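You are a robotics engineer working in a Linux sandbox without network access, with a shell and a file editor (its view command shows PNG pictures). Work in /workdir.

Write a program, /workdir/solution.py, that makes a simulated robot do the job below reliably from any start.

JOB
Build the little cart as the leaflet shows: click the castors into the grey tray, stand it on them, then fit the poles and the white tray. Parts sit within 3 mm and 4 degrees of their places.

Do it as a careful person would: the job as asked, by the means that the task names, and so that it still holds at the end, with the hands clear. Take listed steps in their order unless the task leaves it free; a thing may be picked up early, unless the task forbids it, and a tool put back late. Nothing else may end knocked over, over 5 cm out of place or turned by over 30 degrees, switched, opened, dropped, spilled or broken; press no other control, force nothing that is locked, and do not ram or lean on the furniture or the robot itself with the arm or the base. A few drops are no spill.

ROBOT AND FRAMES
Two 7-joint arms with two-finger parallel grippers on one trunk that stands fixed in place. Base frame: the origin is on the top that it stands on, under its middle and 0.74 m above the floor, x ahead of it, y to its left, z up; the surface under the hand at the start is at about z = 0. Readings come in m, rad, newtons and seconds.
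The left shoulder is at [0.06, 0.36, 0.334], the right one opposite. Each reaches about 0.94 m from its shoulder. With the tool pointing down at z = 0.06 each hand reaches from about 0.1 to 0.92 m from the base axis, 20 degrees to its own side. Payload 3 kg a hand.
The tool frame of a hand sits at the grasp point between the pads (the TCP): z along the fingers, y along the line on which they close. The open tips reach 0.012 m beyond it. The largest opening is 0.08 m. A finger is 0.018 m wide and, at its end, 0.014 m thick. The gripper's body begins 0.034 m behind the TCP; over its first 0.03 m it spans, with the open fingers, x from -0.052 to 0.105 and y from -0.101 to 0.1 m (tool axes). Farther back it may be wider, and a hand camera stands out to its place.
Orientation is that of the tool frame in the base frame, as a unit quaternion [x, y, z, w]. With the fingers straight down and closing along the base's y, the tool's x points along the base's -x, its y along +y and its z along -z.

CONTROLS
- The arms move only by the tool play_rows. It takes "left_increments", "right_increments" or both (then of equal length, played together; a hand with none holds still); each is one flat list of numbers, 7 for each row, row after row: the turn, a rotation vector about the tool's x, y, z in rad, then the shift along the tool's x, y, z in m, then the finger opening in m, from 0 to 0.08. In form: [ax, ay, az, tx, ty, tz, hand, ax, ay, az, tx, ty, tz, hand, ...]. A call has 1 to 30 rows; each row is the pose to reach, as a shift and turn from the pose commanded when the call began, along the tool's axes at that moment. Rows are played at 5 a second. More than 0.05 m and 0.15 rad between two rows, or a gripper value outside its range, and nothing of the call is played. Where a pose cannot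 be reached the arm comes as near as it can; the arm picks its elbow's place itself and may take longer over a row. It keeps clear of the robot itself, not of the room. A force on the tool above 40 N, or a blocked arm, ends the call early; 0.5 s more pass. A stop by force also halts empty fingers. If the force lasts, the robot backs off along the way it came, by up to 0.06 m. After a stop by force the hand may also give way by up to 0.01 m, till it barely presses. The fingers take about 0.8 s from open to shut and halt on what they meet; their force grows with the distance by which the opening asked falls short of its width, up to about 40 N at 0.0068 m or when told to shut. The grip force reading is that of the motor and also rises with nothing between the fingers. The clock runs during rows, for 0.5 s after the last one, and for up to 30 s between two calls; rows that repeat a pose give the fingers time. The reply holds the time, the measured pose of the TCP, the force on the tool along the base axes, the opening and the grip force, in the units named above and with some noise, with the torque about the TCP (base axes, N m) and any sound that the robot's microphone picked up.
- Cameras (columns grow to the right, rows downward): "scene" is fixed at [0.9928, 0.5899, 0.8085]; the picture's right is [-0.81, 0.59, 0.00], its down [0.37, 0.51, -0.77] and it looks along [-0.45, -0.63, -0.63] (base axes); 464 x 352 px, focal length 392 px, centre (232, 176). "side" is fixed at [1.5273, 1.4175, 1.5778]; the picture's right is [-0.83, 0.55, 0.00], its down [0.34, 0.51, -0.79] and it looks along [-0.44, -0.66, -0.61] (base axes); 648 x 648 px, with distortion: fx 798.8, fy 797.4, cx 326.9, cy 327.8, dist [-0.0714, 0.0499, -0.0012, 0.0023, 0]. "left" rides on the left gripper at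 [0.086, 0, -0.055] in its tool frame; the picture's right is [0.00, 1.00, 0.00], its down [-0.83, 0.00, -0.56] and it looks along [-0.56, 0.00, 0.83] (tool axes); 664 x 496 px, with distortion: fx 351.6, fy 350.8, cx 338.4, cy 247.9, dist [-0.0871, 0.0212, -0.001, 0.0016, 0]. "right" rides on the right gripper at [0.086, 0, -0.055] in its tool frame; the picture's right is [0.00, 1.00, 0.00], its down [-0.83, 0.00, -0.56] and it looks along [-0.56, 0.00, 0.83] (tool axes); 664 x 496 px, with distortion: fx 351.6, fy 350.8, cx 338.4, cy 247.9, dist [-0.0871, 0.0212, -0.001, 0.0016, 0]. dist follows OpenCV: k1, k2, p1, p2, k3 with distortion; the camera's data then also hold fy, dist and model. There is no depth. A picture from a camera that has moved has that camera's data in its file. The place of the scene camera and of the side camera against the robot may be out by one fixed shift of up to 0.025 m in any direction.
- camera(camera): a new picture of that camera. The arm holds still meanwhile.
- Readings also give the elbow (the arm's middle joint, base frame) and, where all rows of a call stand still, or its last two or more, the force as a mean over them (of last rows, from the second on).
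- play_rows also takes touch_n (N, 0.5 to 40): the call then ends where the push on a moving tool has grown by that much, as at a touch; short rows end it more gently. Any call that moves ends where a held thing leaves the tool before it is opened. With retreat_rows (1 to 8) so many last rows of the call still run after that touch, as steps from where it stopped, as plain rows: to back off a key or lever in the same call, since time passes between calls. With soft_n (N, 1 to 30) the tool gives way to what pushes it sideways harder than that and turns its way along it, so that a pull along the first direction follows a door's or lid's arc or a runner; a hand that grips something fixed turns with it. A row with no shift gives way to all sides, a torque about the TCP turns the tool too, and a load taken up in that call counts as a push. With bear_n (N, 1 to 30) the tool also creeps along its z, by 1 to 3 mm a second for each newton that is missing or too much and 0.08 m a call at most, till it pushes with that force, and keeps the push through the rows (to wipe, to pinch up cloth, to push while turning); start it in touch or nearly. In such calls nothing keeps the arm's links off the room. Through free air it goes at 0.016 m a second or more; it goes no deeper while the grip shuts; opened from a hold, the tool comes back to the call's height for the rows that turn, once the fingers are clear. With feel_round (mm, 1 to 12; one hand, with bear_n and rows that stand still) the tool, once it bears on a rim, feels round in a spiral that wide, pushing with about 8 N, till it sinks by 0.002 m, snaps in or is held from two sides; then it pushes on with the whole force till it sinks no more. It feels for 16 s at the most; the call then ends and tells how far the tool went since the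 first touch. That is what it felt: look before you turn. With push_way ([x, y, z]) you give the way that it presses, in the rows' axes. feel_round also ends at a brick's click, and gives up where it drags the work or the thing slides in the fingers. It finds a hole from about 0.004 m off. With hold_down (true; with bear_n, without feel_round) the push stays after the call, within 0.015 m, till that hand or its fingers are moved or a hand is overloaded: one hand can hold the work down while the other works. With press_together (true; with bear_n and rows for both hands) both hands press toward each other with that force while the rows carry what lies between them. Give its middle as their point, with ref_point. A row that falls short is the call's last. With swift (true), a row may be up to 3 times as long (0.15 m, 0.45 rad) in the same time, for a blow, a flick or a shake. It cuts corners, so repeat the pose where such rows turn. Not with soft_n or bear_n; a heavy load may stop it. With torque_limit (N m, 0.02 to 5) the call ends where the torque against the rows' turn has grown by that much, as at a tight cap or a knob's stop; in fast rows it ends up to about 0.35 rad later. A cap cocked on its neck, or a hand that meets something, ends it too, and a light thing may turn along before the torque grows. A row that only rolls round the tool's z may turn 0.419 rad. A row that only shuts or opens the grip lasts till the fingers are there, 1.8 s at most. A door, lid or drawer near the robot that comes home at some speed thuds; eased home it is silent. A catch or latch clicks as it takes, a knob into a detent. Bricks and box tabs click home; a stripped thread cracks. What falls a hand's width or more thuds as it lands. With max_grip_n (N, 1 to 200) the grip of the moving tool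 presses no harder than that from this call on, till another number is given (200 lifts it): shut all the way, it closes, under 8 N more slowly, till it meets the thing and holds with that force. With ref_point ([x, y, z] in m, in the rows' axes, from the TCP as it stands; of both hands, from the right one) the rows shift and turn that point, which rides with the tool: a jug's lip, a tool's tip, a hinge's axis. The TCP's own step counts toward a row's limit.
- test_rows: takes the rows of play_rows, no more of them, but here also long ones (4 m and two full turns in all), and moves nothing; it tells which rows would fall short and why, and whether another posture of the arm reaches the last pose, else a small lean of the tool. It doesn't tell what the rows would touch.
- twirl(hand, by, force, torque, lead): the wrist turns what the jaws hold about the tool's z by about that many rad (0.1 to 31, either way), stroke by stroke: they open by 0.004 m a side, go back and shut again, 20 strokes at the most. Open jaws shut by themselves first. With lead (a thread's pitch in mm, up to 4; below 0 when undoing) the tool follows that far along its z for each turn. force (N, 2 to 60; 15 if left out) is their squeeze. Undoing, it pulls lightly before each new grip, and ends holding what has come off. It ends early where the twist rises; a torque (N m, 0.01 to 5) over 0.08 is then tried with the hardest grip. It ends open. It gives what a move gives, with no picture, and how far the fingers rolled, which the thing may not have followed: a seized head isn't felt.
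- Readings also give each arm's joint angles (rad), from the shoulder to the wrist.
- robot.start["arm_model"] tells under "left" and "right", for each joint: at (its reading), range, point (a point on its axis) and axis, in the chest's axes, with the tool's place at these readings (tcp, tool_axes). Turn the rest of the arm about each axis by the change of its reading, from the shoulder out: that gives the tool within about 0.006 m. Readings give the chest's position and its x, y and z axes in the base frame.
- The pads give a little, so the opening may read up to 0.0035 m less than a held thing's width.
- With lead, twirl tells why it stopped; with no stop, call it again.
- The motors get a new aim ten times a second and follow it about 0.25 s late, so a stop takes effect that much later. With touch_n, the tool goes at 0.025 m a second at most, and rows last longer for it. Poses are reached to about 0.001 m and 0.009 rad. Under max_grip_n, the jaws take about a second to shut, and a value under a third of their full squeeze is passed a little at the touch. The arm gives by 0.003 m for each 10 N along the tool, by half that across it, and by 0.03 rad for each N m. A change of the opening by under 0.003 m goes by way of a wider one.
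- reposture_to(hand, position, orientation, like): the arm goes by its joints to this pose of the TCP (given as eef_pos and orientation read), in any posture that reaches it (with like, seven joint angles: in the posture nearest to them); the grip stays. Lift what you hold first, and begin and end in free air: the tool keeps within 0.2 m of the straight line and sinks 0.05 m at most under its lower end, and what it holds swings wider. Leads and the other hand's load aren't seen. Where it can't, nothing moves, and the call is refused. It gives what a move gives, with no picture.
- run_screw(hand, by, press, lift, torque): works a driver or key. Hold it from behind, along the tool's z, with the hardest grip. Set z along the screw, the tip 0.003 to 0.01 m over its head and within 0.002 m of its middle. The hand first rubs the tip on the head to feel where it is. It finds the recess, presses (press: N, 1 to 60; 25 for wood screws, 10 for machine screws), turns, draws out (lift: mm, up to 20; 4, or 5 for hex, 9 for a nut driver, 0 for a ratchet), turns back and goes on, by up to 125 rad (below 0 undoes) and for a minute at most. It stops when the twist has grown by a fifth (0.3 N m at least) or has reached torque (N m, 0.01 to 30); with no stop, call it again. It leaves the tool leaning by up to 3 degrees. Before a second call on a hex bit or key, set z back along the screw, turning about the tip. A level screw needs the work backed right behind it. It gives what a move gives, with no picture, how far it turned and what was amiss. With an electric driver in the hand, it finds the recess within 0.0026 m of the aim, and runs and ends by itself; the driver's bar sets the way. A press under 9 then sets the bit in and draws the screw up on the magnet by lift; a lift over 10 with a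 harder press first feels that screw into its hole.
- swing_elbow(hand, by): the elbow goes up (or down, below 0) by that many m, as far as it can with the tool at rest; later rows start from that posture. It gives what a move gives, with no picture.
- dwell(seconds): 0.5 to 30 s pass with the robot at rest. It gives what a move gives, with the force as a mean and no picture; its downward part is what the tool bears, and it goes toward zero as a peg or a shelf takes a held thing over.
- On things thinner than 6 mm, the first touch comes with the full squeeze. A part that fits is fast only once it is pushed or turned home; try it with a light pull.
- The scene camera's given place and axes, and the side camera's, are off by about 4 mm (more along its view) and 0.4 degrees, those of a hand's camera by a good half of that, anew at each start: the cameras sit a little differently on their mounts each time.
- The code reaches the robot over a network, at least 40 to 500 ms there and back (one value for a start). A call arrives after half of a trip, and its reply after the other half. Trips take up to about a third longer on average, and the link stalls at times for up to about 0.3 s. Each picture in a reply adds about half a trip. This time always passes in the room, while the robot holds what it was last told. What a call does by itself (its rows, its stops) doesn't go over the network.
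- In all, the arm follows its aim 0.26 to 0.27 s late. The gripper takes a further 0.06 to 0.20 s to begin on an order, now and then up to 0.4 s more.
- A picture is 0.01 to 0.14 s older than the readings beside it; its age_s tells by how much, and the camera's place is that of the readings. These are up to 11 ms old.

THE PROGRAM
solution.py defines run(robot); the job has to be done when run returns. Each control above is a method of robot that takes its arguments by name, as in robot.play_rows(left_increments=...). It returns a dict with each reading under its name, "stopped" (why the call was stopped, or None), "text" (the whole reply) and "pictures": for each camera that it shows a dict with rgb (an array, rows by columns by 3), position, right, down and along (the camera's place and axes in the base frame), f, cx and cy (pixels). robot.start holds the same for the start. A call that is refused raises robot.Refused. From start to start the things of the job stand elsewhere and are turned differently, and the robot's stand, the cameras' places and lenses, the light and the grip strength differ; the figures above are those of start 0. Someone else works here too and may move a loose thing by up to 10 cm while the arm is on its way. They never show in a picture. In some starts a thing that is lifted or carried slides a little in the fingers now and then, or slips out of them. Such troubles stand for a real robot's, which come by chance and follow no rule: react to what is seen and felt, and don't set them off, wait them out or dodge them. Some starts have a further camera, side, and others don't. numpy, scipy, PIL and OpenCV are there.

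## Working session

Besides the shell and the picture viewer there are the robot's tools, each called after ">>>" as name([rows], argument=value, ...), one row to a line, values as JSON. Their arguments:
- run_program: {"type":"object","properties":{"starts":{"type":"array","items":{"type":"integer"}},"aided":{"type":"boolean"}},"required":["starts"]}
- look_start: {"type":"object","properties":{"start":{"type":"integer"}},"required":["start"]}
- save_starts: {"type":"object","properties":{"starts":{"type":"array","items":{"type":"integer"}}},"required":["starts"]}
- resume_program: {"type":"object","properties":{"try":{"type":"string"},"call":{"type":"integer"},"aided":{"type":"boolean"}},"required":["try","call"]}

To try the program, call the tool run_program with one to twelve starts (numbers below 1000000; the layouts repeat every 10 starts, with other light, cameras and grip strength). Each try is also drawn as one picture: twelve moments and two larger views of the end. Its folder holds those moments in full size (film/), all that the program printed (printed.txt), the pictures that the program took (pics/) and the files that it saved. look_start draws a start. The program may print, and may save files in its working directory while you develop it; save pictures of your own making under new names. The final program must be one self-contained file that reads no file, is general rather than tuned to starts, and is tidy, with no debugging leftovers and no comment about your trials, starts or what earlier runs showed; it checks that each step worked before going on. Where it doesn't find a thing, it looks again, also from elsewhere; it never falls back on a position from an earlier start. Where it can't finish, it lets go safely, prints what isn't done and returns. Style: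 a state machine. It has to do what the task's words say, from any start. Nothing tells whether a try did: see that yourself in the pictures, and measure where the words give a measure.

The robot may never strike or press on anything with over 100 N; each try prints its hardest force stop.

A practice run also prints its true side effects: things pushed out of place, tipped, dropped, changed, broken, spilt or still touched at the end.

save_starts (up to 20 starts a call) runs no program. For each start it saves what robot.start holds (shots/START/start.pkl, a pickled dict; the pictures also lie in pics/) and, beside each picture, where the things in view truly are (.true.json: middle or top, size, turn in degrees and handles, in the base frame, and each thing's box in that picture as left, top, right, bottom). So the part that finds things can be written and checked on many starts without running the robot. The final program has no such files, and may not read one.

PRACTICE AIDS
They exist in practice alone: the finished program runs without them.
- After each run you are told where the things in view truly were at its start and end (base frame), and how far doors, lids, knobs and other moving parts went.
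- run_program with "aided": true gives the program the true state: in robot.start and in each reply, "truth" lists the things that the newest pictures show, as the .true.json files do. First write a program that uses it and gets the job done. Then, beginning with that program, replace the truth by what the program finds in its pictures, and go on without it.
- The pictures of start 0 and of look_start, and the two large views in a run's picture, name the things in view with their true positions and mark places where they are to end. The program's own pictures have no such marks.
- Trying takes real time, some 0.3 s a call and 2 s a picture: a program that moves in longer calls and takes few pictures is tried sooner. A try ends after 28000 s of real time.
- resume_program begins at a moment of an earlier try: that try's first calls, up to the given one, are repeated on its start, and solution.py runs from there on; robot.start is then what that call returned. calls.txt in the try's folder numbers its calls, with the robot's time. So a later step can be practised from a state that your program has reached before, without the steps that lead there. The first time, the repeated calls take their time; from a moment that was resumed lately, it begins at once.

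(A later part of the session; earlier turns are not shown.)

```bash
cd /workdir; cat src/d_search.py
```

```text
# --------------------------------------------------------------------------- searching

CELL = 0.004
CELLS = np.dstack(np.meshgrid(np.arange(0.1, 0.9, CELL), np.arange(-0.85, 0.75, CELL), indexing="ij"))


def from_above(pictures, height, measure, screens=()):
    """For each picture, the measure at the cells of a level plane; masked where they are hidden."""
    points = np.dstack([CELLS, np.full(CELLS.shape[:2], height)])
    return np.ma.array([p.read(measure(p), p.project(points)) for p in pictures],
                       mask=[~p.shows(points, screens) for p in pictures])


def tablelike(picture):
    return picture.share_of(picture.lens.table)


def woodlike(picture):
    return picture.share_of(WOOD)


def plasticlike(picture):
    return 1 - np.maximum(tablelike(picture), woodlike(picture))


def covered(pictures, points):
    """Whether neither wood nor table shows at these points in any picture."""
    return all(p.read(plasticlike(p), p.project(points)).mean() > 0.25 for p in pictures if p.shows(points).all())


def rectangles(image, half, count):
    """The poses of the best few rectangles that are bright within and dark all round."""
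    reach = int((np.hypot(*half) + 0.03) / CELL)
    spots = np.dstack(np.mgrid[-reach:reach + 1, -reach:reach + 1]) * CELL
    yaws, scores = np.arange(0, 180, 4), []
    for yaw in yaws:
        beyond = (np.abs(spots @ turn(Z, yaw)[:2, :2]) - half).max(-1)
        within, around = (beyond < 0) * (1 + 2.0 * (beyond > -0.02)), (beyond > 0) & (beyond < 0.02)
        scores.append(cv2.filter2D(image, -1, within / within.sum() - around / around.sum()))
    best, found = np.max(scores, 0), []
    for _ in range(count):
        cell = np.unravel_index(best.argmax(), best.shape)
        found.append(pose([*CELLS[cell], 0], turn(Z, yaws[np.argmax(scores, 0)[cell]])))
        best[np.linalg.norm(CELLS - CELLS[cell], axis=-1) < 0.12] = -1
    return found


def search(model, pictures, measure, height, half, stances, taken=()):
    """Find a thing with a rectangular outline at this height that stands in one of the stances, away from taken places.

    Returns its pose and support.  Each picture also judges by itself, since the cameras may not agree yet.
    """
    def judged(guess):
        singles = [[picture] for picture in pictures if picture.inside(picture.project(guess[:3, 3]), 60)]
        fits = [fit(model, guess, chosen, FLAT, 0.01) for chosen in [pictures] + singles]
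        return fits[0][0], np.mean([share for _, share in fits])

    image = from_above(pictures, height, measure).mean(0).filled(0.3).astype(np.float32)
    guesses = [spot @ stance for spot in rectangles(image, half, 3) for stance in stances]
    return best_of(judged(guess) for guess in guesses if all(np.linalg.norm(guess[:3, 3] - p) > 0.075 for p in taken))


def paints_in(picture, around, screens):
    """How much better than its surroundings each pixel near a point matches each of a castor's paints."""
    red = np.clip((picture.tint[..., 0] - 0.3) / 0.15, 0, 1)
    plastic = np.clip(2 * plasticlike(picture) - 0.5, 0, 1) * (1 - red)
    level = picture.colours[..., 2]
    patch = around + np.array(list(itertools.product(np.arange(-0.06, 0.06, 0.002), repeat=2))) @ picture.frame.T[:2, :3]
    pixels, open_to_view = picture.project(patch), picture.shows(patch, screens)
    own = pixels[open_to_view & (np.linalg.norm(patch - around, axis=1) < 0.028)]
    levels = picture.read(level, own)[picture.read(plastic, own) > 0.5]
    light = np.clip((level - np.percentile(levels if len(levels) else level, 90) + 0.75) / 0.35, 0, 1)
    paints = 2 * np.dstack([plastic * (1 - light), plastic * light - 3 * red, plastic, red]).astype(np.float32) - 1
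    beside = pixels[open_to_view & (np.linalg.norm(patch - around, axis=1) > 0.04)]
    paints -= (picture.read(paints, beside) + 1).clip(0).sum(0) / max(2 * len(beside), 1)
    for pixel in pixels[~open_to_view].astype(int):
        cv2.circle(paints, tuple(pixel), 4, (0, 0, 0, 0), -1)
    return paints


def castor_likeness(rotations, centres, views):
    """How well castors at these poses match the colours of the pictures; 1 at best."""
    points, normals, kinds = CASTOR_PAINT[:, :3], CASTOR_PAINT[:, 3:6], CASTOR_PAINT[:, 6].astype(int)
    total = 0
    for picture, paints in views:
        eyes = np.einsum("fij,fi->fj", rotations, picture.eye - centres)[:, None]
        facing = np.maximum(unit(eyes)[:, 0] @ normals.T, 0)
        facing[:, kinds >= 2] *= ~HOOD.hides(eyes, points[kinds >= 2])
        facing[:, kinds == 1] *= ~TAB.hides(eyes, points[kinds == 1], 1.5 * MM)
        pixels = picture.project(points @ rotations.transpose(0, 2, 1) + centres[:, None])
        total += (picture.read(paints, pixels)[:, np.arange(len(kinds)), kinds] * facing).sum(1) / facing.sum(1)
    return total / len(views)


def climb(judge, rotations, centres, stride, swing, flip):
    """Let poses wander toward a better score while the worse ones are given up; returns them, the best first.

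    They move by about a stride and a swing (rad) at first.  The flip scales their axes to a twin that looks alike.
    """
    random, scores = np.random.default_rng(1), judge(rotations, centres)
    for survivors, size in zip(np.geomspace(700, 6, 50).astype(int), np.geomspace(1, 0.2, 50)):
        count = max(survivors, 120)
        kept = np.resize(np.argsort(-scores)[:survivors], count)
        rotations, centres, scores = rotations[kept], centres[kept], scores[kept]
        turned = rotations @ Rotation.from_rotvec(random.normal(size=(count, 3)) * swing * size).as_matrix()
        turned[random.random(count) < 0.1] *= flip
        moved = centres + random.normal(size=(count, 3)) * stride * size
        tried = judge(turned, moved)
        better = tried > scores
        rotations[better], centres[better], scores[better] = turned[better], moved[better], tried[better]
    return [pose(centres[k], rotations[k]) for k in np.argsort(-scores)]


def locate_castor(near, pictures, screens=()):
    """The pose of a castor that lies anyhow near a point, and its support: first by its colours, then by its edges."""
    views = [(picture, paints_in(picture, near, screens)) for picture in pictures]
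    random = np.random.default_rng(0)
    rotations = Rotation.from_quat(random.normal(size=(1500, 4))).as_matrix()
    centres = near + random.normal(size=(1500, 3)) * (0.006, 0.006, 0.002)
    guesses = climb(lambda r, c: castor_likeness(r, c, views), rotations, centres, 0.004, 0.2, (-1, -1, 1))
    fits = [fit(CASTOR, guess, pictures, FREE, 0.002, screens) for guess in guesses[:4]]
    return max(fits, key=lambda f: f[1] + castor_likeness(f[0][None, :3, :3], f[0][None, :3, 3], views)[0])


def under(points, grid):
    """The values of a grid of cells under these points."""
    return Picture.read(grid.astype(np.float32), (points[..., 1::-1] - CELLS[0, 0, ::-1]) / CELL)


def over_table(picture, table, screens):
    """The pixels that look at the table, past the screens."""
    rays = picture.rays(np.dstack(np.meshgrid(*(np.arange(0.5, size + 1, 2) for size in picture.size))))
    ground = picture.eye - rays * picture.eye[2] / np.minimum(rays[..., 2:], -0.1)
    shown = under(ground, cv2.erode(table, np.ones((5, 5)))) > 0.9
    shown[shown] = picture.shows(ground[shown], grown(screens, 0.002))
    return shown.repeat(2, 0).repeat(2, 1)[:picture.size[1], :picture.size[0]]


def cover_in(picture, table, screens):
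    """For every other pixel: 1 where unexplained plastic hides the table, -1 where table or wood shows, else 0."""
    plastic = np.clip(2 * plasticlike(picture) - 0.5, 0, 1)
    return np.float32(plastic * over_table(picture, table, screens) + plastic - 1)[::2, ::2].copy()


def sum_within(image, groups):
    """The sum of an image over the outlines of some groups of pixels."""
    mask = np.zeros(image.shape, np.uint8)
    for pixels in groups:
        cv2.fillConvexPoly(mask, cv2.convexHull(pixels), 1)
    return cv2.mean(image, mask)[0] * cv2.countNonZero(mask)


def locate_tray(model, wheels, pictures, table, screens, floors):
    """The pose of a tray that lies or leans anyhow, and its support.  Its wheels are solids in its frame.

    It is to hide as much as it can of what is not explained, and none of the table.  The poses
    that climb toward this count their height from where they would rest on the floors.  The best
    is then fitted to the edges, with several leans and with either side up.
    """
    centred, ground = inverse(model.hull.frame), heights(floors)
    skins = [model.hull.moved(centred).skin(0.03)[0]] + [wheel.moved(centred).skin(0.016)[0] for wheel in wheels]
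    points, splits = np.vstack(skins), np.cumsum([len(skin) for skin in skins[:-1]], dtype=int)
    feet = np.vstack([points, apply(centred, np.vstack([POSTS, POSTS - model.height * Z]))])
    covers = [cover_in(picture, table, screens) for picture in pictures]

    def resting(rotations, centres):
        spots = feet @ rotations.transpose(0, 2, 1) + centres[:, None] * (1, 1, 0)
        return np.column_stack([centres[:, :2], (under(spots, ground) - spots[..., 2]).max(1) + centres[:, 2].clip(0)])

    def judge(rotations, centres):
        spots = points @ rotations.transpose(0, 2, 1) + resting(rotations, centres)[:, None]
        sums = [[sum_within(cover, np.split(pixels, splits)) for pixels in np.int32(picture.project(spots) / 2 + 0.5)]
                for picture, cover in zip(pictures, covers)]
        return np.sum(sums, 0) * np.exp(-0.5 * np.abs(centres[:, 2]))

    def fitted(guess, spread):
        return fit(model, guess, pictures, FREE, spread, screens + [wheel.moved(guess) for wheel in wheels])

    random, spots, count = np.random.default_rng(0), np.insert(CELLS[table > 0], 2, 0.03, 1), 2000
    weights = sum(p.read(cover, p.project(spots) / 2) for p, cover in zip(pictures, covers)).clip(0.01) ** 2
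    centres = spots[random.choice(len(spots), count, p=weights / weights.sum())]
    centres[:, 2] = random.uniform(-0.5, 0.2, count).clip(0)
    angles = np.column_stack([random.uniform(-np.pi, np.pi, count), random.normal(0, 0.2, count),
                              random.normal(0, 0.5, count) + np.pi * random.integers(2, size=count)])
    best = climb(judge, Rotation.from_euler("ZYX", angles).as_matrix(), centres, 0.015, 0.12, (1, -1, -1))[0]
    middle = pose(resting(best[None, :3, :3], best[None, :3, 3])[0], best[:3, :3])
    fits = [fitted(middle @ pose(rotation=turn(Y, pitch) @ turn(X, roll + side)) @ centred, 0.007)
            for side, pitch, roll in itertools.product((0, 180), (-6, 0, 6), (-10, 0, 10))]
    fits.sort(key=lambda found: -found[1])
    return best_of(fitted(frame, 0.004) for frame, _ in fits[:3])


def sharp_edges(picture, table, screens):
    """The sharp edges of plastic or metal that show over the table and beside the screens.

    Returns the rays to the ends of the straight ones, and for each pixel the doubled direction
    of its edge and whether plastic or metal shows there.
    """
    shown = over_table(picture, table, screens)
    plastic = np.uint8(plasticlike(picture) > 0.5)
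    fine, broad = (np.array([cv2.Sobel(image, -1, *order, scale=1 / 8) for order in ((1, 0), (0, 1))])
                   for image in (picture.colours, cv2.GaussianBlur(picture.colours, (0, 0), 2)))
    dx, dy = fine * np.clip(2 - 2.2 * (fine * broad).sum((0, 3)) / ((fine ** 2).sum((0, 3)) + 1e-9), 0, 1)[..., None]
    crests = cv2.Canny(np.int16(dx * 1000), np.int16(dy * 1000), 8, 16, L2gradient=True)
    crests *= shown * cv2.dilate(plastic, np.ones((7, 7)))
    stretches = cv2.HoughLinesP(crests, 1, np.pi / 360, 25, minLineLength=30, maxLineGap=4)
    doubled = np.dstack([(dx ** 2 - dy ** 2).sum(-1), (2 * dx * dy).sum(-1)]) * (crests > 0)[..., None]
    doubled = 4 * cv2.GaussianBlur(doubled / (np.linalg.norm(doubled, axis=-1, keepdims=True) + 0.012 ** 2), (0, 0), 1.5)
    doubled /= np.maximum(np.linalg.norm(doubled, axis=-1, keepdims=True), 1)
    return [] if stretches is None else picture.rays(stretches.reshape(-1, 2, 2)), np.dstack([doubled, plastic * shown])


def pole_likeness(ends, views, count, floors=()):
    """In how many views rods between these pairs of ends show above the floors, with both flanks on edges."""
    points = ends[:, :1] + (ends[:, 1:] - ends[:, :1]) * np.linspace(0, 1, count)[:, None]
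    total = 0
    for picture, edges in views:
        aside = np.cross(unit(ends[:, 1:] - ends[:, :1]), unit(ends.mean(1, keepdims=True) - picture.eye))
        pixels = picture.project(np.array([points + side * POLE_RADIUS * unit(aside) for side in (-1, 1)]))
        x, y = unit(pixels[0, :, -1] - pixels[0, :, 0]).T[..., None]
        found = picture.read(edges, pixels)
        agreeing = np.maximum(found[..., 0] * (y * y - x * x) - found[..., 1] * 2 * x * y, 0)
        shown = picture.read(edges, pixels.mean(0))[..., 2] * np.minimum(2 * np.linalg.norm(aside, axis=-1), 1)
        for floor in floors:
            shown *= ~floor.hides(picture.eye, points)
        total = total + (shown * (agreeing.sum(0) / 6 + agreeing.min(0) * 2 / 3)).mean(1)
    return total


def locate_pole(pictures, table, screens, floors, solids):
    """The likeliest pose of a pole that stands, lies or leans on the solids, and in how many views it shows.

    Each straight edge is tried as a flank at all heights.  The best rods then climb toward
    poses in which they match better and rest on something.
    """
    found = [sharp_edges(picture, table, screens) for picture in pictures]
    views = [(picture, edges) for picture, (_, edges) in zip(pictures, found)]
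    levels = np.array(list(itertools.product(np.arange(POLE_RADIUS, 0.26, 0.007), repeat=2)))[..., None]
    ground, seeds = heights(floors), []
    for picture, (stretches, _) in zip(pictures, found):
        for rays in stretches:
            flanks = picture.eye + rays * (levels - picture.eye[2]) / np.minimum(rays[:, 2:], -0.1)
            ends = np.vstack([flanks + side * POLE_RADIUS * unit(np.cross(*rays)) for side in (-1, 1)])
            ends = ends[(np.linalg.norm(ends[:, 1] - ends[:, 0], axis=1) < POLE_LENGTH + 0.01)
                        & (ends[..., 2] > under(ends, ground)).all(1)]
            if len(ends):
                scores = pole_likeness(ends, views, 4)
                seeds.append((scores.max(), ends[scores.argmax()]))
    if not seeds:
        return pose(), 0.0

    def rods(centres, directions):
        return centres[:, None] + unit(directions)[:, None] * np.array([[-0.5], [0.5]]) * POLE_LENGTH

    def merit(ends):
        spine = ends[:, :1] + (ends[:, 1:] - ends[:, :1]) * np.linspace(0.04, 0.96, 24)[:, None]
        gaps = np.min([solid.distance(spine) for solid in solids], axis=(0, 2)) - POLE_RADIUS
        return pole_likeness(ends, views, 24, floors) * np.exp(-np.maximum(np.abs(gaps) - 0.002, 0) / 0.02)

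    seeds = np.array([ends for _, ends in sorted(seeds, key=lambda seed: -seed[0])[:24]])
    along = unit(seeds[:, 1] - seeds[:, 0])
    ends = np.vstack([rods(seeds.mean(1) + slide * along, along) for slide in np.arange(-0.08, 0.081, 0.008)])
    scores, random = merit(ends), np.random.default_rng(0)
    for survivors, size in zip(np.geomspace(100, 4, 24).astype(int), np.geomspace(0.005, 0.001, 24)):
        kept = np.resize(np.argsort(-scores)[:survivors], 100)
        ends, scores = ends[kept], scores[kept]
        tried = ends + random.normal(size=ends.shape) * size
        tried = rods(tried.mean(1), tried[:, 1] - tried[:, 0])
        merits = merit(tried)
        ends[merits > scores], scores = tried[merits > scores], np.maximum(scores, merits)
    first, last = ends[scores.argmax()]
    return pose((first + last) / 2, axes(last - first)), float(scores.max())


def table_top(pictures):
    """The cells that belong to the table, what stands on it included."""
    green = (from_above(pictures, 0.0, tablelike).mean(0).filled(0) > 0.6).astype(np.uint8)
    green = cv2.morphologyEx(green, cv2.MORPH_OPEN, np.ones((4, 4)))
    count, labels, sizes, _ = cv2.connectedComponentsWithStats(green)
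    large = np.isin(labels, [k for k in range(1, count) if sizes[k, cv2.CC_STAT_AREA] * CELL ** 2 > 0.01])
    if not large.any():
        raise Trouble("the table top does not show")
    return cv2.fillConvexPoly(np.zeros_like(green), cv2.convexHull(cv2.findNonZero(large.astype(np.uint8))), 1)


def heights(floors):
    """How high each cell lies: on the table, or on the highest of these level slabs."""
    result = np.zeros(CELLS.shape[:2])
    for floor in floors:
        within = floor.distance(np.dstack([CELLS, np.full(result.shape, floor.frame[2, 3])])) < 0
        result[within] = np.maximum(result[within], floor.bounds[1, 2])
    return result


def grown(solids, by):
    return [Solid(solid.frame, solid.half + by, solid.is_rod) for solid in solids]


def patches(layers, least_share, least_area):
    """The patches in which a measure is high in the mean of several pictures, as masks."""
    high = (np.ma.array(layers).mean(0).filled(0) > least_share).astype(np.uint8)
    count, labels = cv2.connectedComponents(cv2.morphologyEx(high, cv2.MORPH_OPEN, np.ones((3, 3))))
    return [labels == k for k in range(1, count) if (labels == k).sum() * CELL ** 2 > least_area]


def unexplained(pictures, table, ground, solids):
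    """The patches where the table or the board is covered by something other than these solids, as lists of points."""
    points, layers = np.dstack([CELLS, ground + WHEEL_RADIUS]), []
    for p in pictures:
        behind = points + (points - p.eye) * WHEEL_RADIUS / (p.eye[2] - points[..., 2:])
        shown = under(behind, cv2.erode(table, np.ones((5, 5)))) > 0.9
        shown[shown] = p.shows(behind[shown], grown(solids, 0.004))
        layers.append(np.ma.array(p.read(plasticlike(p), p.project(points)), mask=~shown))
    return [points[patch] for patch in patches(layers, 0.55, 0.0002)]


def dark_patches(pictures, floor, solids):
    """The patches where something much darker than a tray, or red, lies on its floor, as lists of points."""
    ground = heights([Solid(floor.frame, floor.half - (0.012, 0.012, 0))])
    points, layers = np.dstack([CELLS, ground + WHEEL_RADIUS]), []
    for p in pictures:
        shown = ground > 0
        shown[shown] = p.shows(points[shown], grown(solids, 0.004))
        level = p.colours[..., 2]
        usual = np.median(p.read(level, p.project(points[shown]))) if shown.sum() > 100 else -np.inf
        odd = np.maximum(np.clip((usual - 0.45 - level) / 0.3, 0, 1) * plasticlike(p), p.tint[..., 0] > 0.35)
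        layers.append(np.ma.array(p.read(odd.astype(np.float32), p.project(points)), mask=~shown))
    return [points[patch] for patch in patches(layers, 0.45, 0.00015)]
```

```bash
cd /workdir; cat src/e_arms.py
```

```text
# -------------------------------------------------------------------------------- arms

class Chain:
    """The joints of one arm, to foresee what it reaches and where its links will be."""

    # Balls that cover the right forearm: from the wrist's middle, along the forearm and along the wrist's axis.
    FOREARM = np.array([(-0.37, 0), (-0.31, 0), (-0.25, 0), (-0.19, 0.03), (-0.13, 0.06), (-0.065, 0.075),
                        (0, 0.08), (0, 0.035), (0, -0.005)])
    RADIUS = 0.065

    def __init__(self, model, chest, tool_pose):
        self.at = np.array(model["at"])
        self.low, self.high = np.array(model["range"]).T + [[0.06], [-0.06]]
        self.points = apply(chest, model["point"])
        self.axes = unit(np.array(model["axis"]) @ chest[:3, :3].T)
        self.tool = tool_pose
        self.mirror = np.sign(self.axes[4] @ (self.points[4] - self.points[3]))

    def forward(self, joints):
        frame, points, directions = np.eye(4), [], []
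        for point, axis, change in zip(self.points, self.axes, joints - self.at):
            points.append(frame[:3, :3] @ point + frame[:3, 3])
            directions.append(frame[:3, :3] @ axis)
            rotation = cv2.Rodrigues(axis * change)[0]
            frame = frame @ pose(point - rotation @ point, rotation)
        return frame @ self.tool, np.array(points), np.array(directions)

    def follow(self, poses, joints):
        """The joint angles at each pose of a path, or None if the arm falls short."""
        postures = []
        for target in poses:
            for _ in range(12):
                frame, points, directions = self.forward(joints)
                miss = np.r_[target[:3, 3] - frame[:3, 3], 0.3 * rotation_vector(target[:3, :3] @ frame[:3, :3].T)]
                if miss @ miss < 0.002 ** 2:
                    break
                freedom = np.clip(np.minimum(joints - self.low, self.high - joints) / 0.3, 0.15, 1)
                slopes = np.vstack([np.cross(directions, frame[:3, 3] - points).T, 0.3 * directions.T]) * freedom
                step = freedom * (slopes.T @ np.linalg.solve(slopes @ slopes.T + 2e-4 * np.eye(6), miss))
                joints = np.clip(joints + step / max(1.0, np.abs(step).max() / 0.3), self.low, self.high)
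            else:
                return None
            postures.append(joints)
        return postures

    def postures(self, target):
        """Fresh joint angles that reach a pose: with the elbow up, then ever farther to either side."""
        for swing in (0.0, 0.6, -0.6, 1.2, -1.2):
            joints = np.array([-0.6 * swing, 0.3, swing, 1.8, 0.0, 1.25, (self.low[6] + self.high[6]) / 2])
            frame, points, directions = self.forward(joints)
            aside = heading(target[:3, 3] - 0.2 * target[:3, 2] - points[0]) - heading(frame[:3, 3] - points[0])
            joints[0] += np.radians(aside) * np.sign(directions[0, 2])
            frame, _, directions = self.forward(joints)
            joints[6] += np.radians(wrapped(yaw_of(target) - yaw_of(frame))) * np.sign(directions[6, 2])
            joints = np.clip(joints, self.low, self.high)
            followed = self.follow(glide(self.forward(joints)[0], target, 0.1, 25), joints)
            if followed:
                yield followed[-1]

    def forearm(self, joints):
        _, points, directions = self.forward(joints)
        return points[4] + self.mirror * self.FOREARM @ directions[4:6]

    def at_ease(self, joints):
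        """Whether the shoulder and the forearm are not twisted far, and the wrist can still turn both ways."""
        return (np.abs(joints[[0, 2, 4]]) < (1.6, 1.6, 2.4)).all() and self.low[6] + 0.03 < joints[6] < self.high[6] - 0.03

    def links(self, joints):
        _, points, directions = self.forward(joints)
        spine = np.vstack([points[1:4], points[4] + self.mirror * self.FOREARM[[0, 2, 4, 6]] @ directions[4:6]]) / MM
        wrist = (points[4] + np.outer((-0.055, 0.13), self.mirror * directions[5])) / MM
        return [rod(a, b, self.RADIUS / MM) for a, b in (*zip(spine, spine[1:]), wrist)]


HAND_SKIN = skin_of(HAND_SOLIDS, 0.012)


def hand_points(opening, load=()):
    """Points on the hand, its fingers and its load, in the tool's frame."""
    return np.vstack([HAND_SKIN, skin_of(finger_solids(opening), 0.006)] + [solid.skin(0.014)[0] for solid in load])


def camera_pose(position, yaw, pitch):
    """The tool pose that puts the hand's camera at this position."""
    frame = tool(position, yaw, pitch)
    return shifted(frame, -frame[:3, :3] @ CAMERA_AT)


def postures_between(first, last, step):
    return list(np.linspace(first, last, int(np.abs(last - first).max() / step) + 2)[1:])


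# A route is a path of the tool, then stops of pose and joint angles, and the joint angles at the end.
Route = namedtuple("Route", "path stops joints")


class Router:
    """Finds ways among the solids for an arm and for some points that ride on its tool.

    A load is carried as low as it can be, and is not swung out toward the table's edge.
    """

    MARGIN = 0.022
    DESCENT_STEP = 0.011
    HIGHEST = 0.56

    def __init__(self, chain, points, solids, loaded=False):
        self.chain, self.points, self.solids, self.loaded = chain, points, solids, loaded

    def room(self, poses):
        return clearance(self.solids, np.array([apply(frame, self.points) for frame in poses]), 0.03)

    def forearm_clear(self, postures):
        places = np.array([self.chain.forearm(posture) for posture in postures])
        return clearance(self.solids, places, 0.1) > Chain.RADIUS + 0.01

    def follow(self, path, joints, watched=0):
        """The joint angles along a path, if the arm is at ease and clear from the watched pose on; else None."""
        postures = self.chain.follow(path, joints)
        fine = postures and all(map(self.chain.at_ease, postures[watched:])) and self.forearm_clear(postures[watched:])
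        return postures if fine else None

    def clear(self, path, end):
        """Whether a path to or from a tight place comes no nearer to anything than that end of it must."""
        return self.room(path) > min(0.008, self.room([end])) - 0.002

    def uprights(self, start, target):
        """For ever greater heights: the way up from the start and the way down to the target, while both are clear."""
        for height in np.arange(max(start[2, 3], target[2, 3]), self.HIGHEST, 0.02):
            lifted, above = (shifted(end, (height - end[2, 3]) * Z) for end in (start, target))
            rise, descent = glide(start, lifted, 0.02, 7), [above] + glide(above, target, self.DESCENT_STEP, 7)
            if self.room([lifted, above]) >= self.MARGIN:
                if not (self.clear(rise, start) and self.clear(descent, target)):
                    return
                yield rise, descent

    @staticmethod
    def crossings(start, end, extra_turn):
        """Level ways between two poses: straight, bowed, or round a corner with the turn before or after it."""
        straight, way = glide(start, end, 0.03, 6, extra_turn), end[:3, 3] - start[:3, 3]
        yield straight
        if np.linalg.norm(way) < 0.08:
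            return
        bulge = np.sin(np.linspace(0, np.pi, len(straight) + 1)[1:])
        for bow in (0.15, -0.15, 0.3, -0.3):
            yield [shifted(frame, bow * share * np.cross(way, Z)) for frame, share in zip(straight, bulge)]
        for leg in (way * X, way * Y):
            for corner, turns in ((shifted(start, leg), (0, extra_turn)), (shifted(end, leg - way), (extra_turn, 0))):
                yield glide(start, corner, 0.03, 6, turns[0]) + glide(corner, end, 0.03, 6, turns[1])

    def sagging(self, start, across, target):
        """The way from the start to the target that hangs as far under a level crossing as there is room."""
        def room_below(frame):
            most = frame[2, 3] - min(start[2, 3], target[2, 3])
            return next((drop for drop in np.arange(0, most, 0.015)
                         if self.room([shifted(frame, -(drop + 0.015) * Z)]) < self.MARGIN), most)

        drops = np.array([room_below(frame) for frame in across])
        drops = np.minimum(drops, np.minimum(np.r_[drops[1:], across[-1][2, 3] - target[2, 3]],
                                             np.r_[across[0][2, 3] - start[2, 3], drops[:-1]]))
        drops = np.maximum(np.minimum.accumulate(drops), np.minimum.accumulate(drops[::-1])[::-1])
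        way = [start] + [shifted(frame, -drop * Z) for frame, drop in zip(across, drops)]
        path = [frame for a, b in zip(way, way[1:]) for frame in glide(a, b, 0.04, 7)]
        return path + glide(way[-1], target, self.DESCENT_STEP, 7)

    def ways(self, start, target, extra_turn):
        """Clear paths up, across and down to the target, the lowest first."""
        farthest = max(start[0, 3], target[0, 3]) + 0.05 if self.loaded else np.inf
        for rise, descent in self.uprights(start, target):
            for across in self.crossings(rise[-1], descent[0], extra_turn):
                if max(frame[0, 3] for frame in across) < farthest and self.room(across) >= self.MARGIN:
                    if self.loaded:
                        yield self.sagging(start, rise[-1:] + across, target), 1
                    yield rise + across + descent[1:], len(rise)

    def direct(self, start, joints, target, then):
        """The first of these paths that the arm can follow, and after which the further poses are reached."""
        spin = wrapped(yaw_of(target) - yaw_of(start))
        for extra_turn in (0.0, -360.0 * np.sign(spin)):
            if self.follow(glide(start, target, 0.1, 30, extra_turn) + then, joints, -1 - len(then)):
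                for path, watched in itertools.islice(self.ways(start, target, extra_turn), 10):
                    postures = self.follow(path + then, joints, watched)
                    if postures:
                        return Route(path, [], postures[-1])
        return None

    def way_up(self, end, joints, height):
        """A clear path up to a height, if need be with a step aside, and the joint angles along it; or else no move."""
        top = shifted(end, (height - end[2, 3]) * Z)
        for aside in [0 * X] + [turn(Z, yaw) @ X * far for far in (0.08, 0.16) for yaw in range(0, 360, 45)]:
            for corner in (top, shifted(end, aside)) if self.room([shifted(top, aside)]) >= self.MARGIN else ():
                path = [end] + glide(end, corner, 0.02, 7) + glide(corner, shifted(top, aside), 0.02, 7)
                postures = self.clear(path, end) and self.follow(path, joints, 2)
                if postures:
                    return path, postures
        return [end], [joints]

    def by_the_joints(self, start, joints, target, then):
        """A way that goes up if it can, swings into a fresh posture, and comes down in it."""
        arrivals = list(filter(None, (self.follow([target] + then, posture) for posture in self.chain.postures(target))))
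        for height in np.arange(max(start[2, 3], target[2, 3]), self.HIGHEST, 0.1) if arrivals else ():
            rise, (*_, first) = self.way_up(start, joints, height)
            for arrival in arrivals[:3]:
                ascent, postures = self.way_up(target, arrival[0], height)
                swing = postures_between(first, postures[-1], 0.06)
                if self.forearm_clear(swing) and self.room([self.chain.forward(q)[0] for q in swing]) >= self.MARGIN:
                    stops = [(self.chain.forward(q)[0], q) for q in postures_between(first, postures[-1], 0.8)[:-1]]
                    return Route(rise[1:], stops + list(zip(ascent, postures))[::2][::-1], arrival[-1])
        return None

    def route(self, start, joints, target, then, least_room=0.001, may_swing=True):
        """A direct way, or else one by the joints; or None."""
        if self.room([target]) < least_room:
            return None
        direct = self.direct(start, joints, target, then)
        return direct if direct or not may_swing else self.by_the_joints(start, joints, target, then)


class Rig:
    """The robot and its newest readings."""

    def __init__(self, robot):
        self.robot, self.reading = robot, robot.start
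        self.left, self.right = Arm(self, "left"), Arm(self, "right")

    def call(self, control, **arguments):
        try:
            self.reading = getattr(self.robot, control)(**arguments)
        except self.robot.Refused as refusal:
            raise Trouble(f"{control} was refused: {refusal}") from refusal
        return self.reading


class Arm:
    """One arm with its gripper and its camera.  Its load is a list of solids in the tool's frame."""

    def __init__(self, rig, side):
        self.rig, self.side = rig, side
        self.sign = 1 if side == "left" else -1
        self.lens = Lens()
        self.opening = 0.08
        self.bias = np.zeros(3)
        self.load = []
        self.heard_click = False
        self.aim = self.tool
        start = rig.robot.start
        chest = pose(start["chest position"], np.array(start["chest axes"]).T)
        self.chain = Chain(start["arm_model"][side], chest, self.tool)

    def read(self, name):
        return np.array(self.rig.reading[f"{self.side}_{name}"], float)

    @property
    def other(self):
        return self.rig.right if self is self.rig.left else self.rig.left

    @property
    def tool(self):
        return pose(self.read("eef_pos") + self.bias, Rotation.from_quat(self.read("orientation")).as_matrix())

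    @property
    def width(self):
        return float(self.read("grip_width"))

    @property
    def joints(self):
        return self.read("joint angles")

    @property
    def solids(self):
        return self.placed(HAND_SOLIDS + finger_solids(self.width)) + self.chain.links(self.joints)

    @property
    def bulk(self):
        return self.solids + self.placed(self.load)

    def placed(self, solids):
        return [solid.moved(self.tool) for solid in solids]

    def look(self):
        """Take a picture.  The camera's place also tells the small bias of the tool's reading."""
        data = self.rig.robot.camera(camera=self.side)["pictures"][self.side]
        change = np.array(data["position"]) - apply(self.tool, CAMERA_AT)
        self.bias, self.aim = self.bias + change, shifted(self.aim, change)
        return Picture(data, self.lens, self.tool, self.placed(finger_solids(self.width)) + self.other.solids,
                       self.placed(self.load) + self.other.placed(self.other.load))

    def play(self, poses, **options):
        """Go through the poses; returns why the arm stopped early, or None.

        Rows count from the commanded pose, which is not reported.  The aim keeps track of it
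        and is drawn a little toward the measured pose after each call.
        """
        while poses:
            start, rows = self.aim, []
            for target in poses[:30]:
                change = inverse(start) @ target
                rows.append([*rotation_vector(change[:3, :3]), *change[:3, 3], self.opening])
                if np.linalg.norm(rows[-1][:3]) > 2.8:
                    break
            reply = self.rig.call("play_rows", **{f"{self.side}_increments": np.ravel(rows).tolist()}, **options)
            self.heard_click |= "snap" in reply["text"] or "click" in reply["text"]
            end, poses = poses[len(rows) - 1], poses[len(rows):]
            miss = inverse(end) @ self.tool
            miss = np.r_[miss[:3, 3], rotation_vector(miss[:3, :3])]
            if "on the row's line" in (reply["stopped"] or "") and gap_between(start, end)[1] < 1:
                way = unit(end[:3, 3] - start[:3, 3])
                self.aim = shifted(end, way * (way @ (self.tool[:3, 3] - end[:3, 3])))
                return reply["stopped"]
            if reply["stopped"] or "bear_n" in options:
                self.aim = self.tool
                return reply["stopped"]
            if np.linalg.norm(miss[:3]) > 0.012 or np.linalg.norm(miss[3:]) > 0.06:
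                self.swing_to(self.tool, self.joints)
                return "it fell short"
            self.aim = end @ twist(0.3 * miss)
        return None

    def run(self, poses, **options):
        stopped = self.play(poses, **options)
        if stopped:
            raise Trouble(f"the {self.side} arm stopped: {stopped}")

    def move(self, target, step=0.03, **options):
        self.run(glide(self.aim, target, step, 6), **options)

    def shift(self, way, step=0.03, **options):
        self.move(shifted(self.aim, way), step, **options)

    def feel(self, target, force, step=0.005):
        """Move toward the target until something is touched; tells whether something was."""
        stopped = self.play(glide(self.aim, target, step, 2), touch_n=force)
        if stopped and "force" not in stopped:
            raise Trouble(f"the {self.side} arm stopped: {stopped}")
        return bool(stopped)

    def feel_round(self, force):
        """Bear down on a rim and feel round for the hole."""
        self.play([self.aim] * 2, bear_n=force, feel_round=3, push_way=(-self.aim[2, :3]).tolist())

    def grip(self, opening, **options):
        self.opening = opening
        self.play([self.aim] * 3, **options)
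        return self.width

    def try_travel(self, target, solids, then=(), least_room=0.001):
        """Go to the target if there is a clear way; tells whether there was."""
        points = hand_points(max(self.opening, self.width), self.load)
        router = Router(self.chain, points, solids + self.other.bulk, bool(self.load))
        route = router.route(self.aim, self.joints, target, list(then), least_room)
        if route is None:
            return False
        self.run(route.path)
        for frame, posture in route.stops:
            self.swing_to(frame, posture)
        return True

    def swing_to(self, frame, posture):
        reply = self.rig.call("reposture_to", hand=self.side, position=(frame[:3, 3] - self.bias).tolist(),
                              orientation=Rotation.from_matrix(frame[:3, :3]).as_quat().tolist(), like=posture.tolist())
        self.aim = self.tool
        if reply["stopped"]:
            raise Trouble(f"the {self.side} arm stopped: {reply['stopped']}")

    def travel(self, target, solids, then=()):
        if not self.try_travel(target, solids, then):
            raise Trouble(f"the {self.side} arm has no clear way")
```

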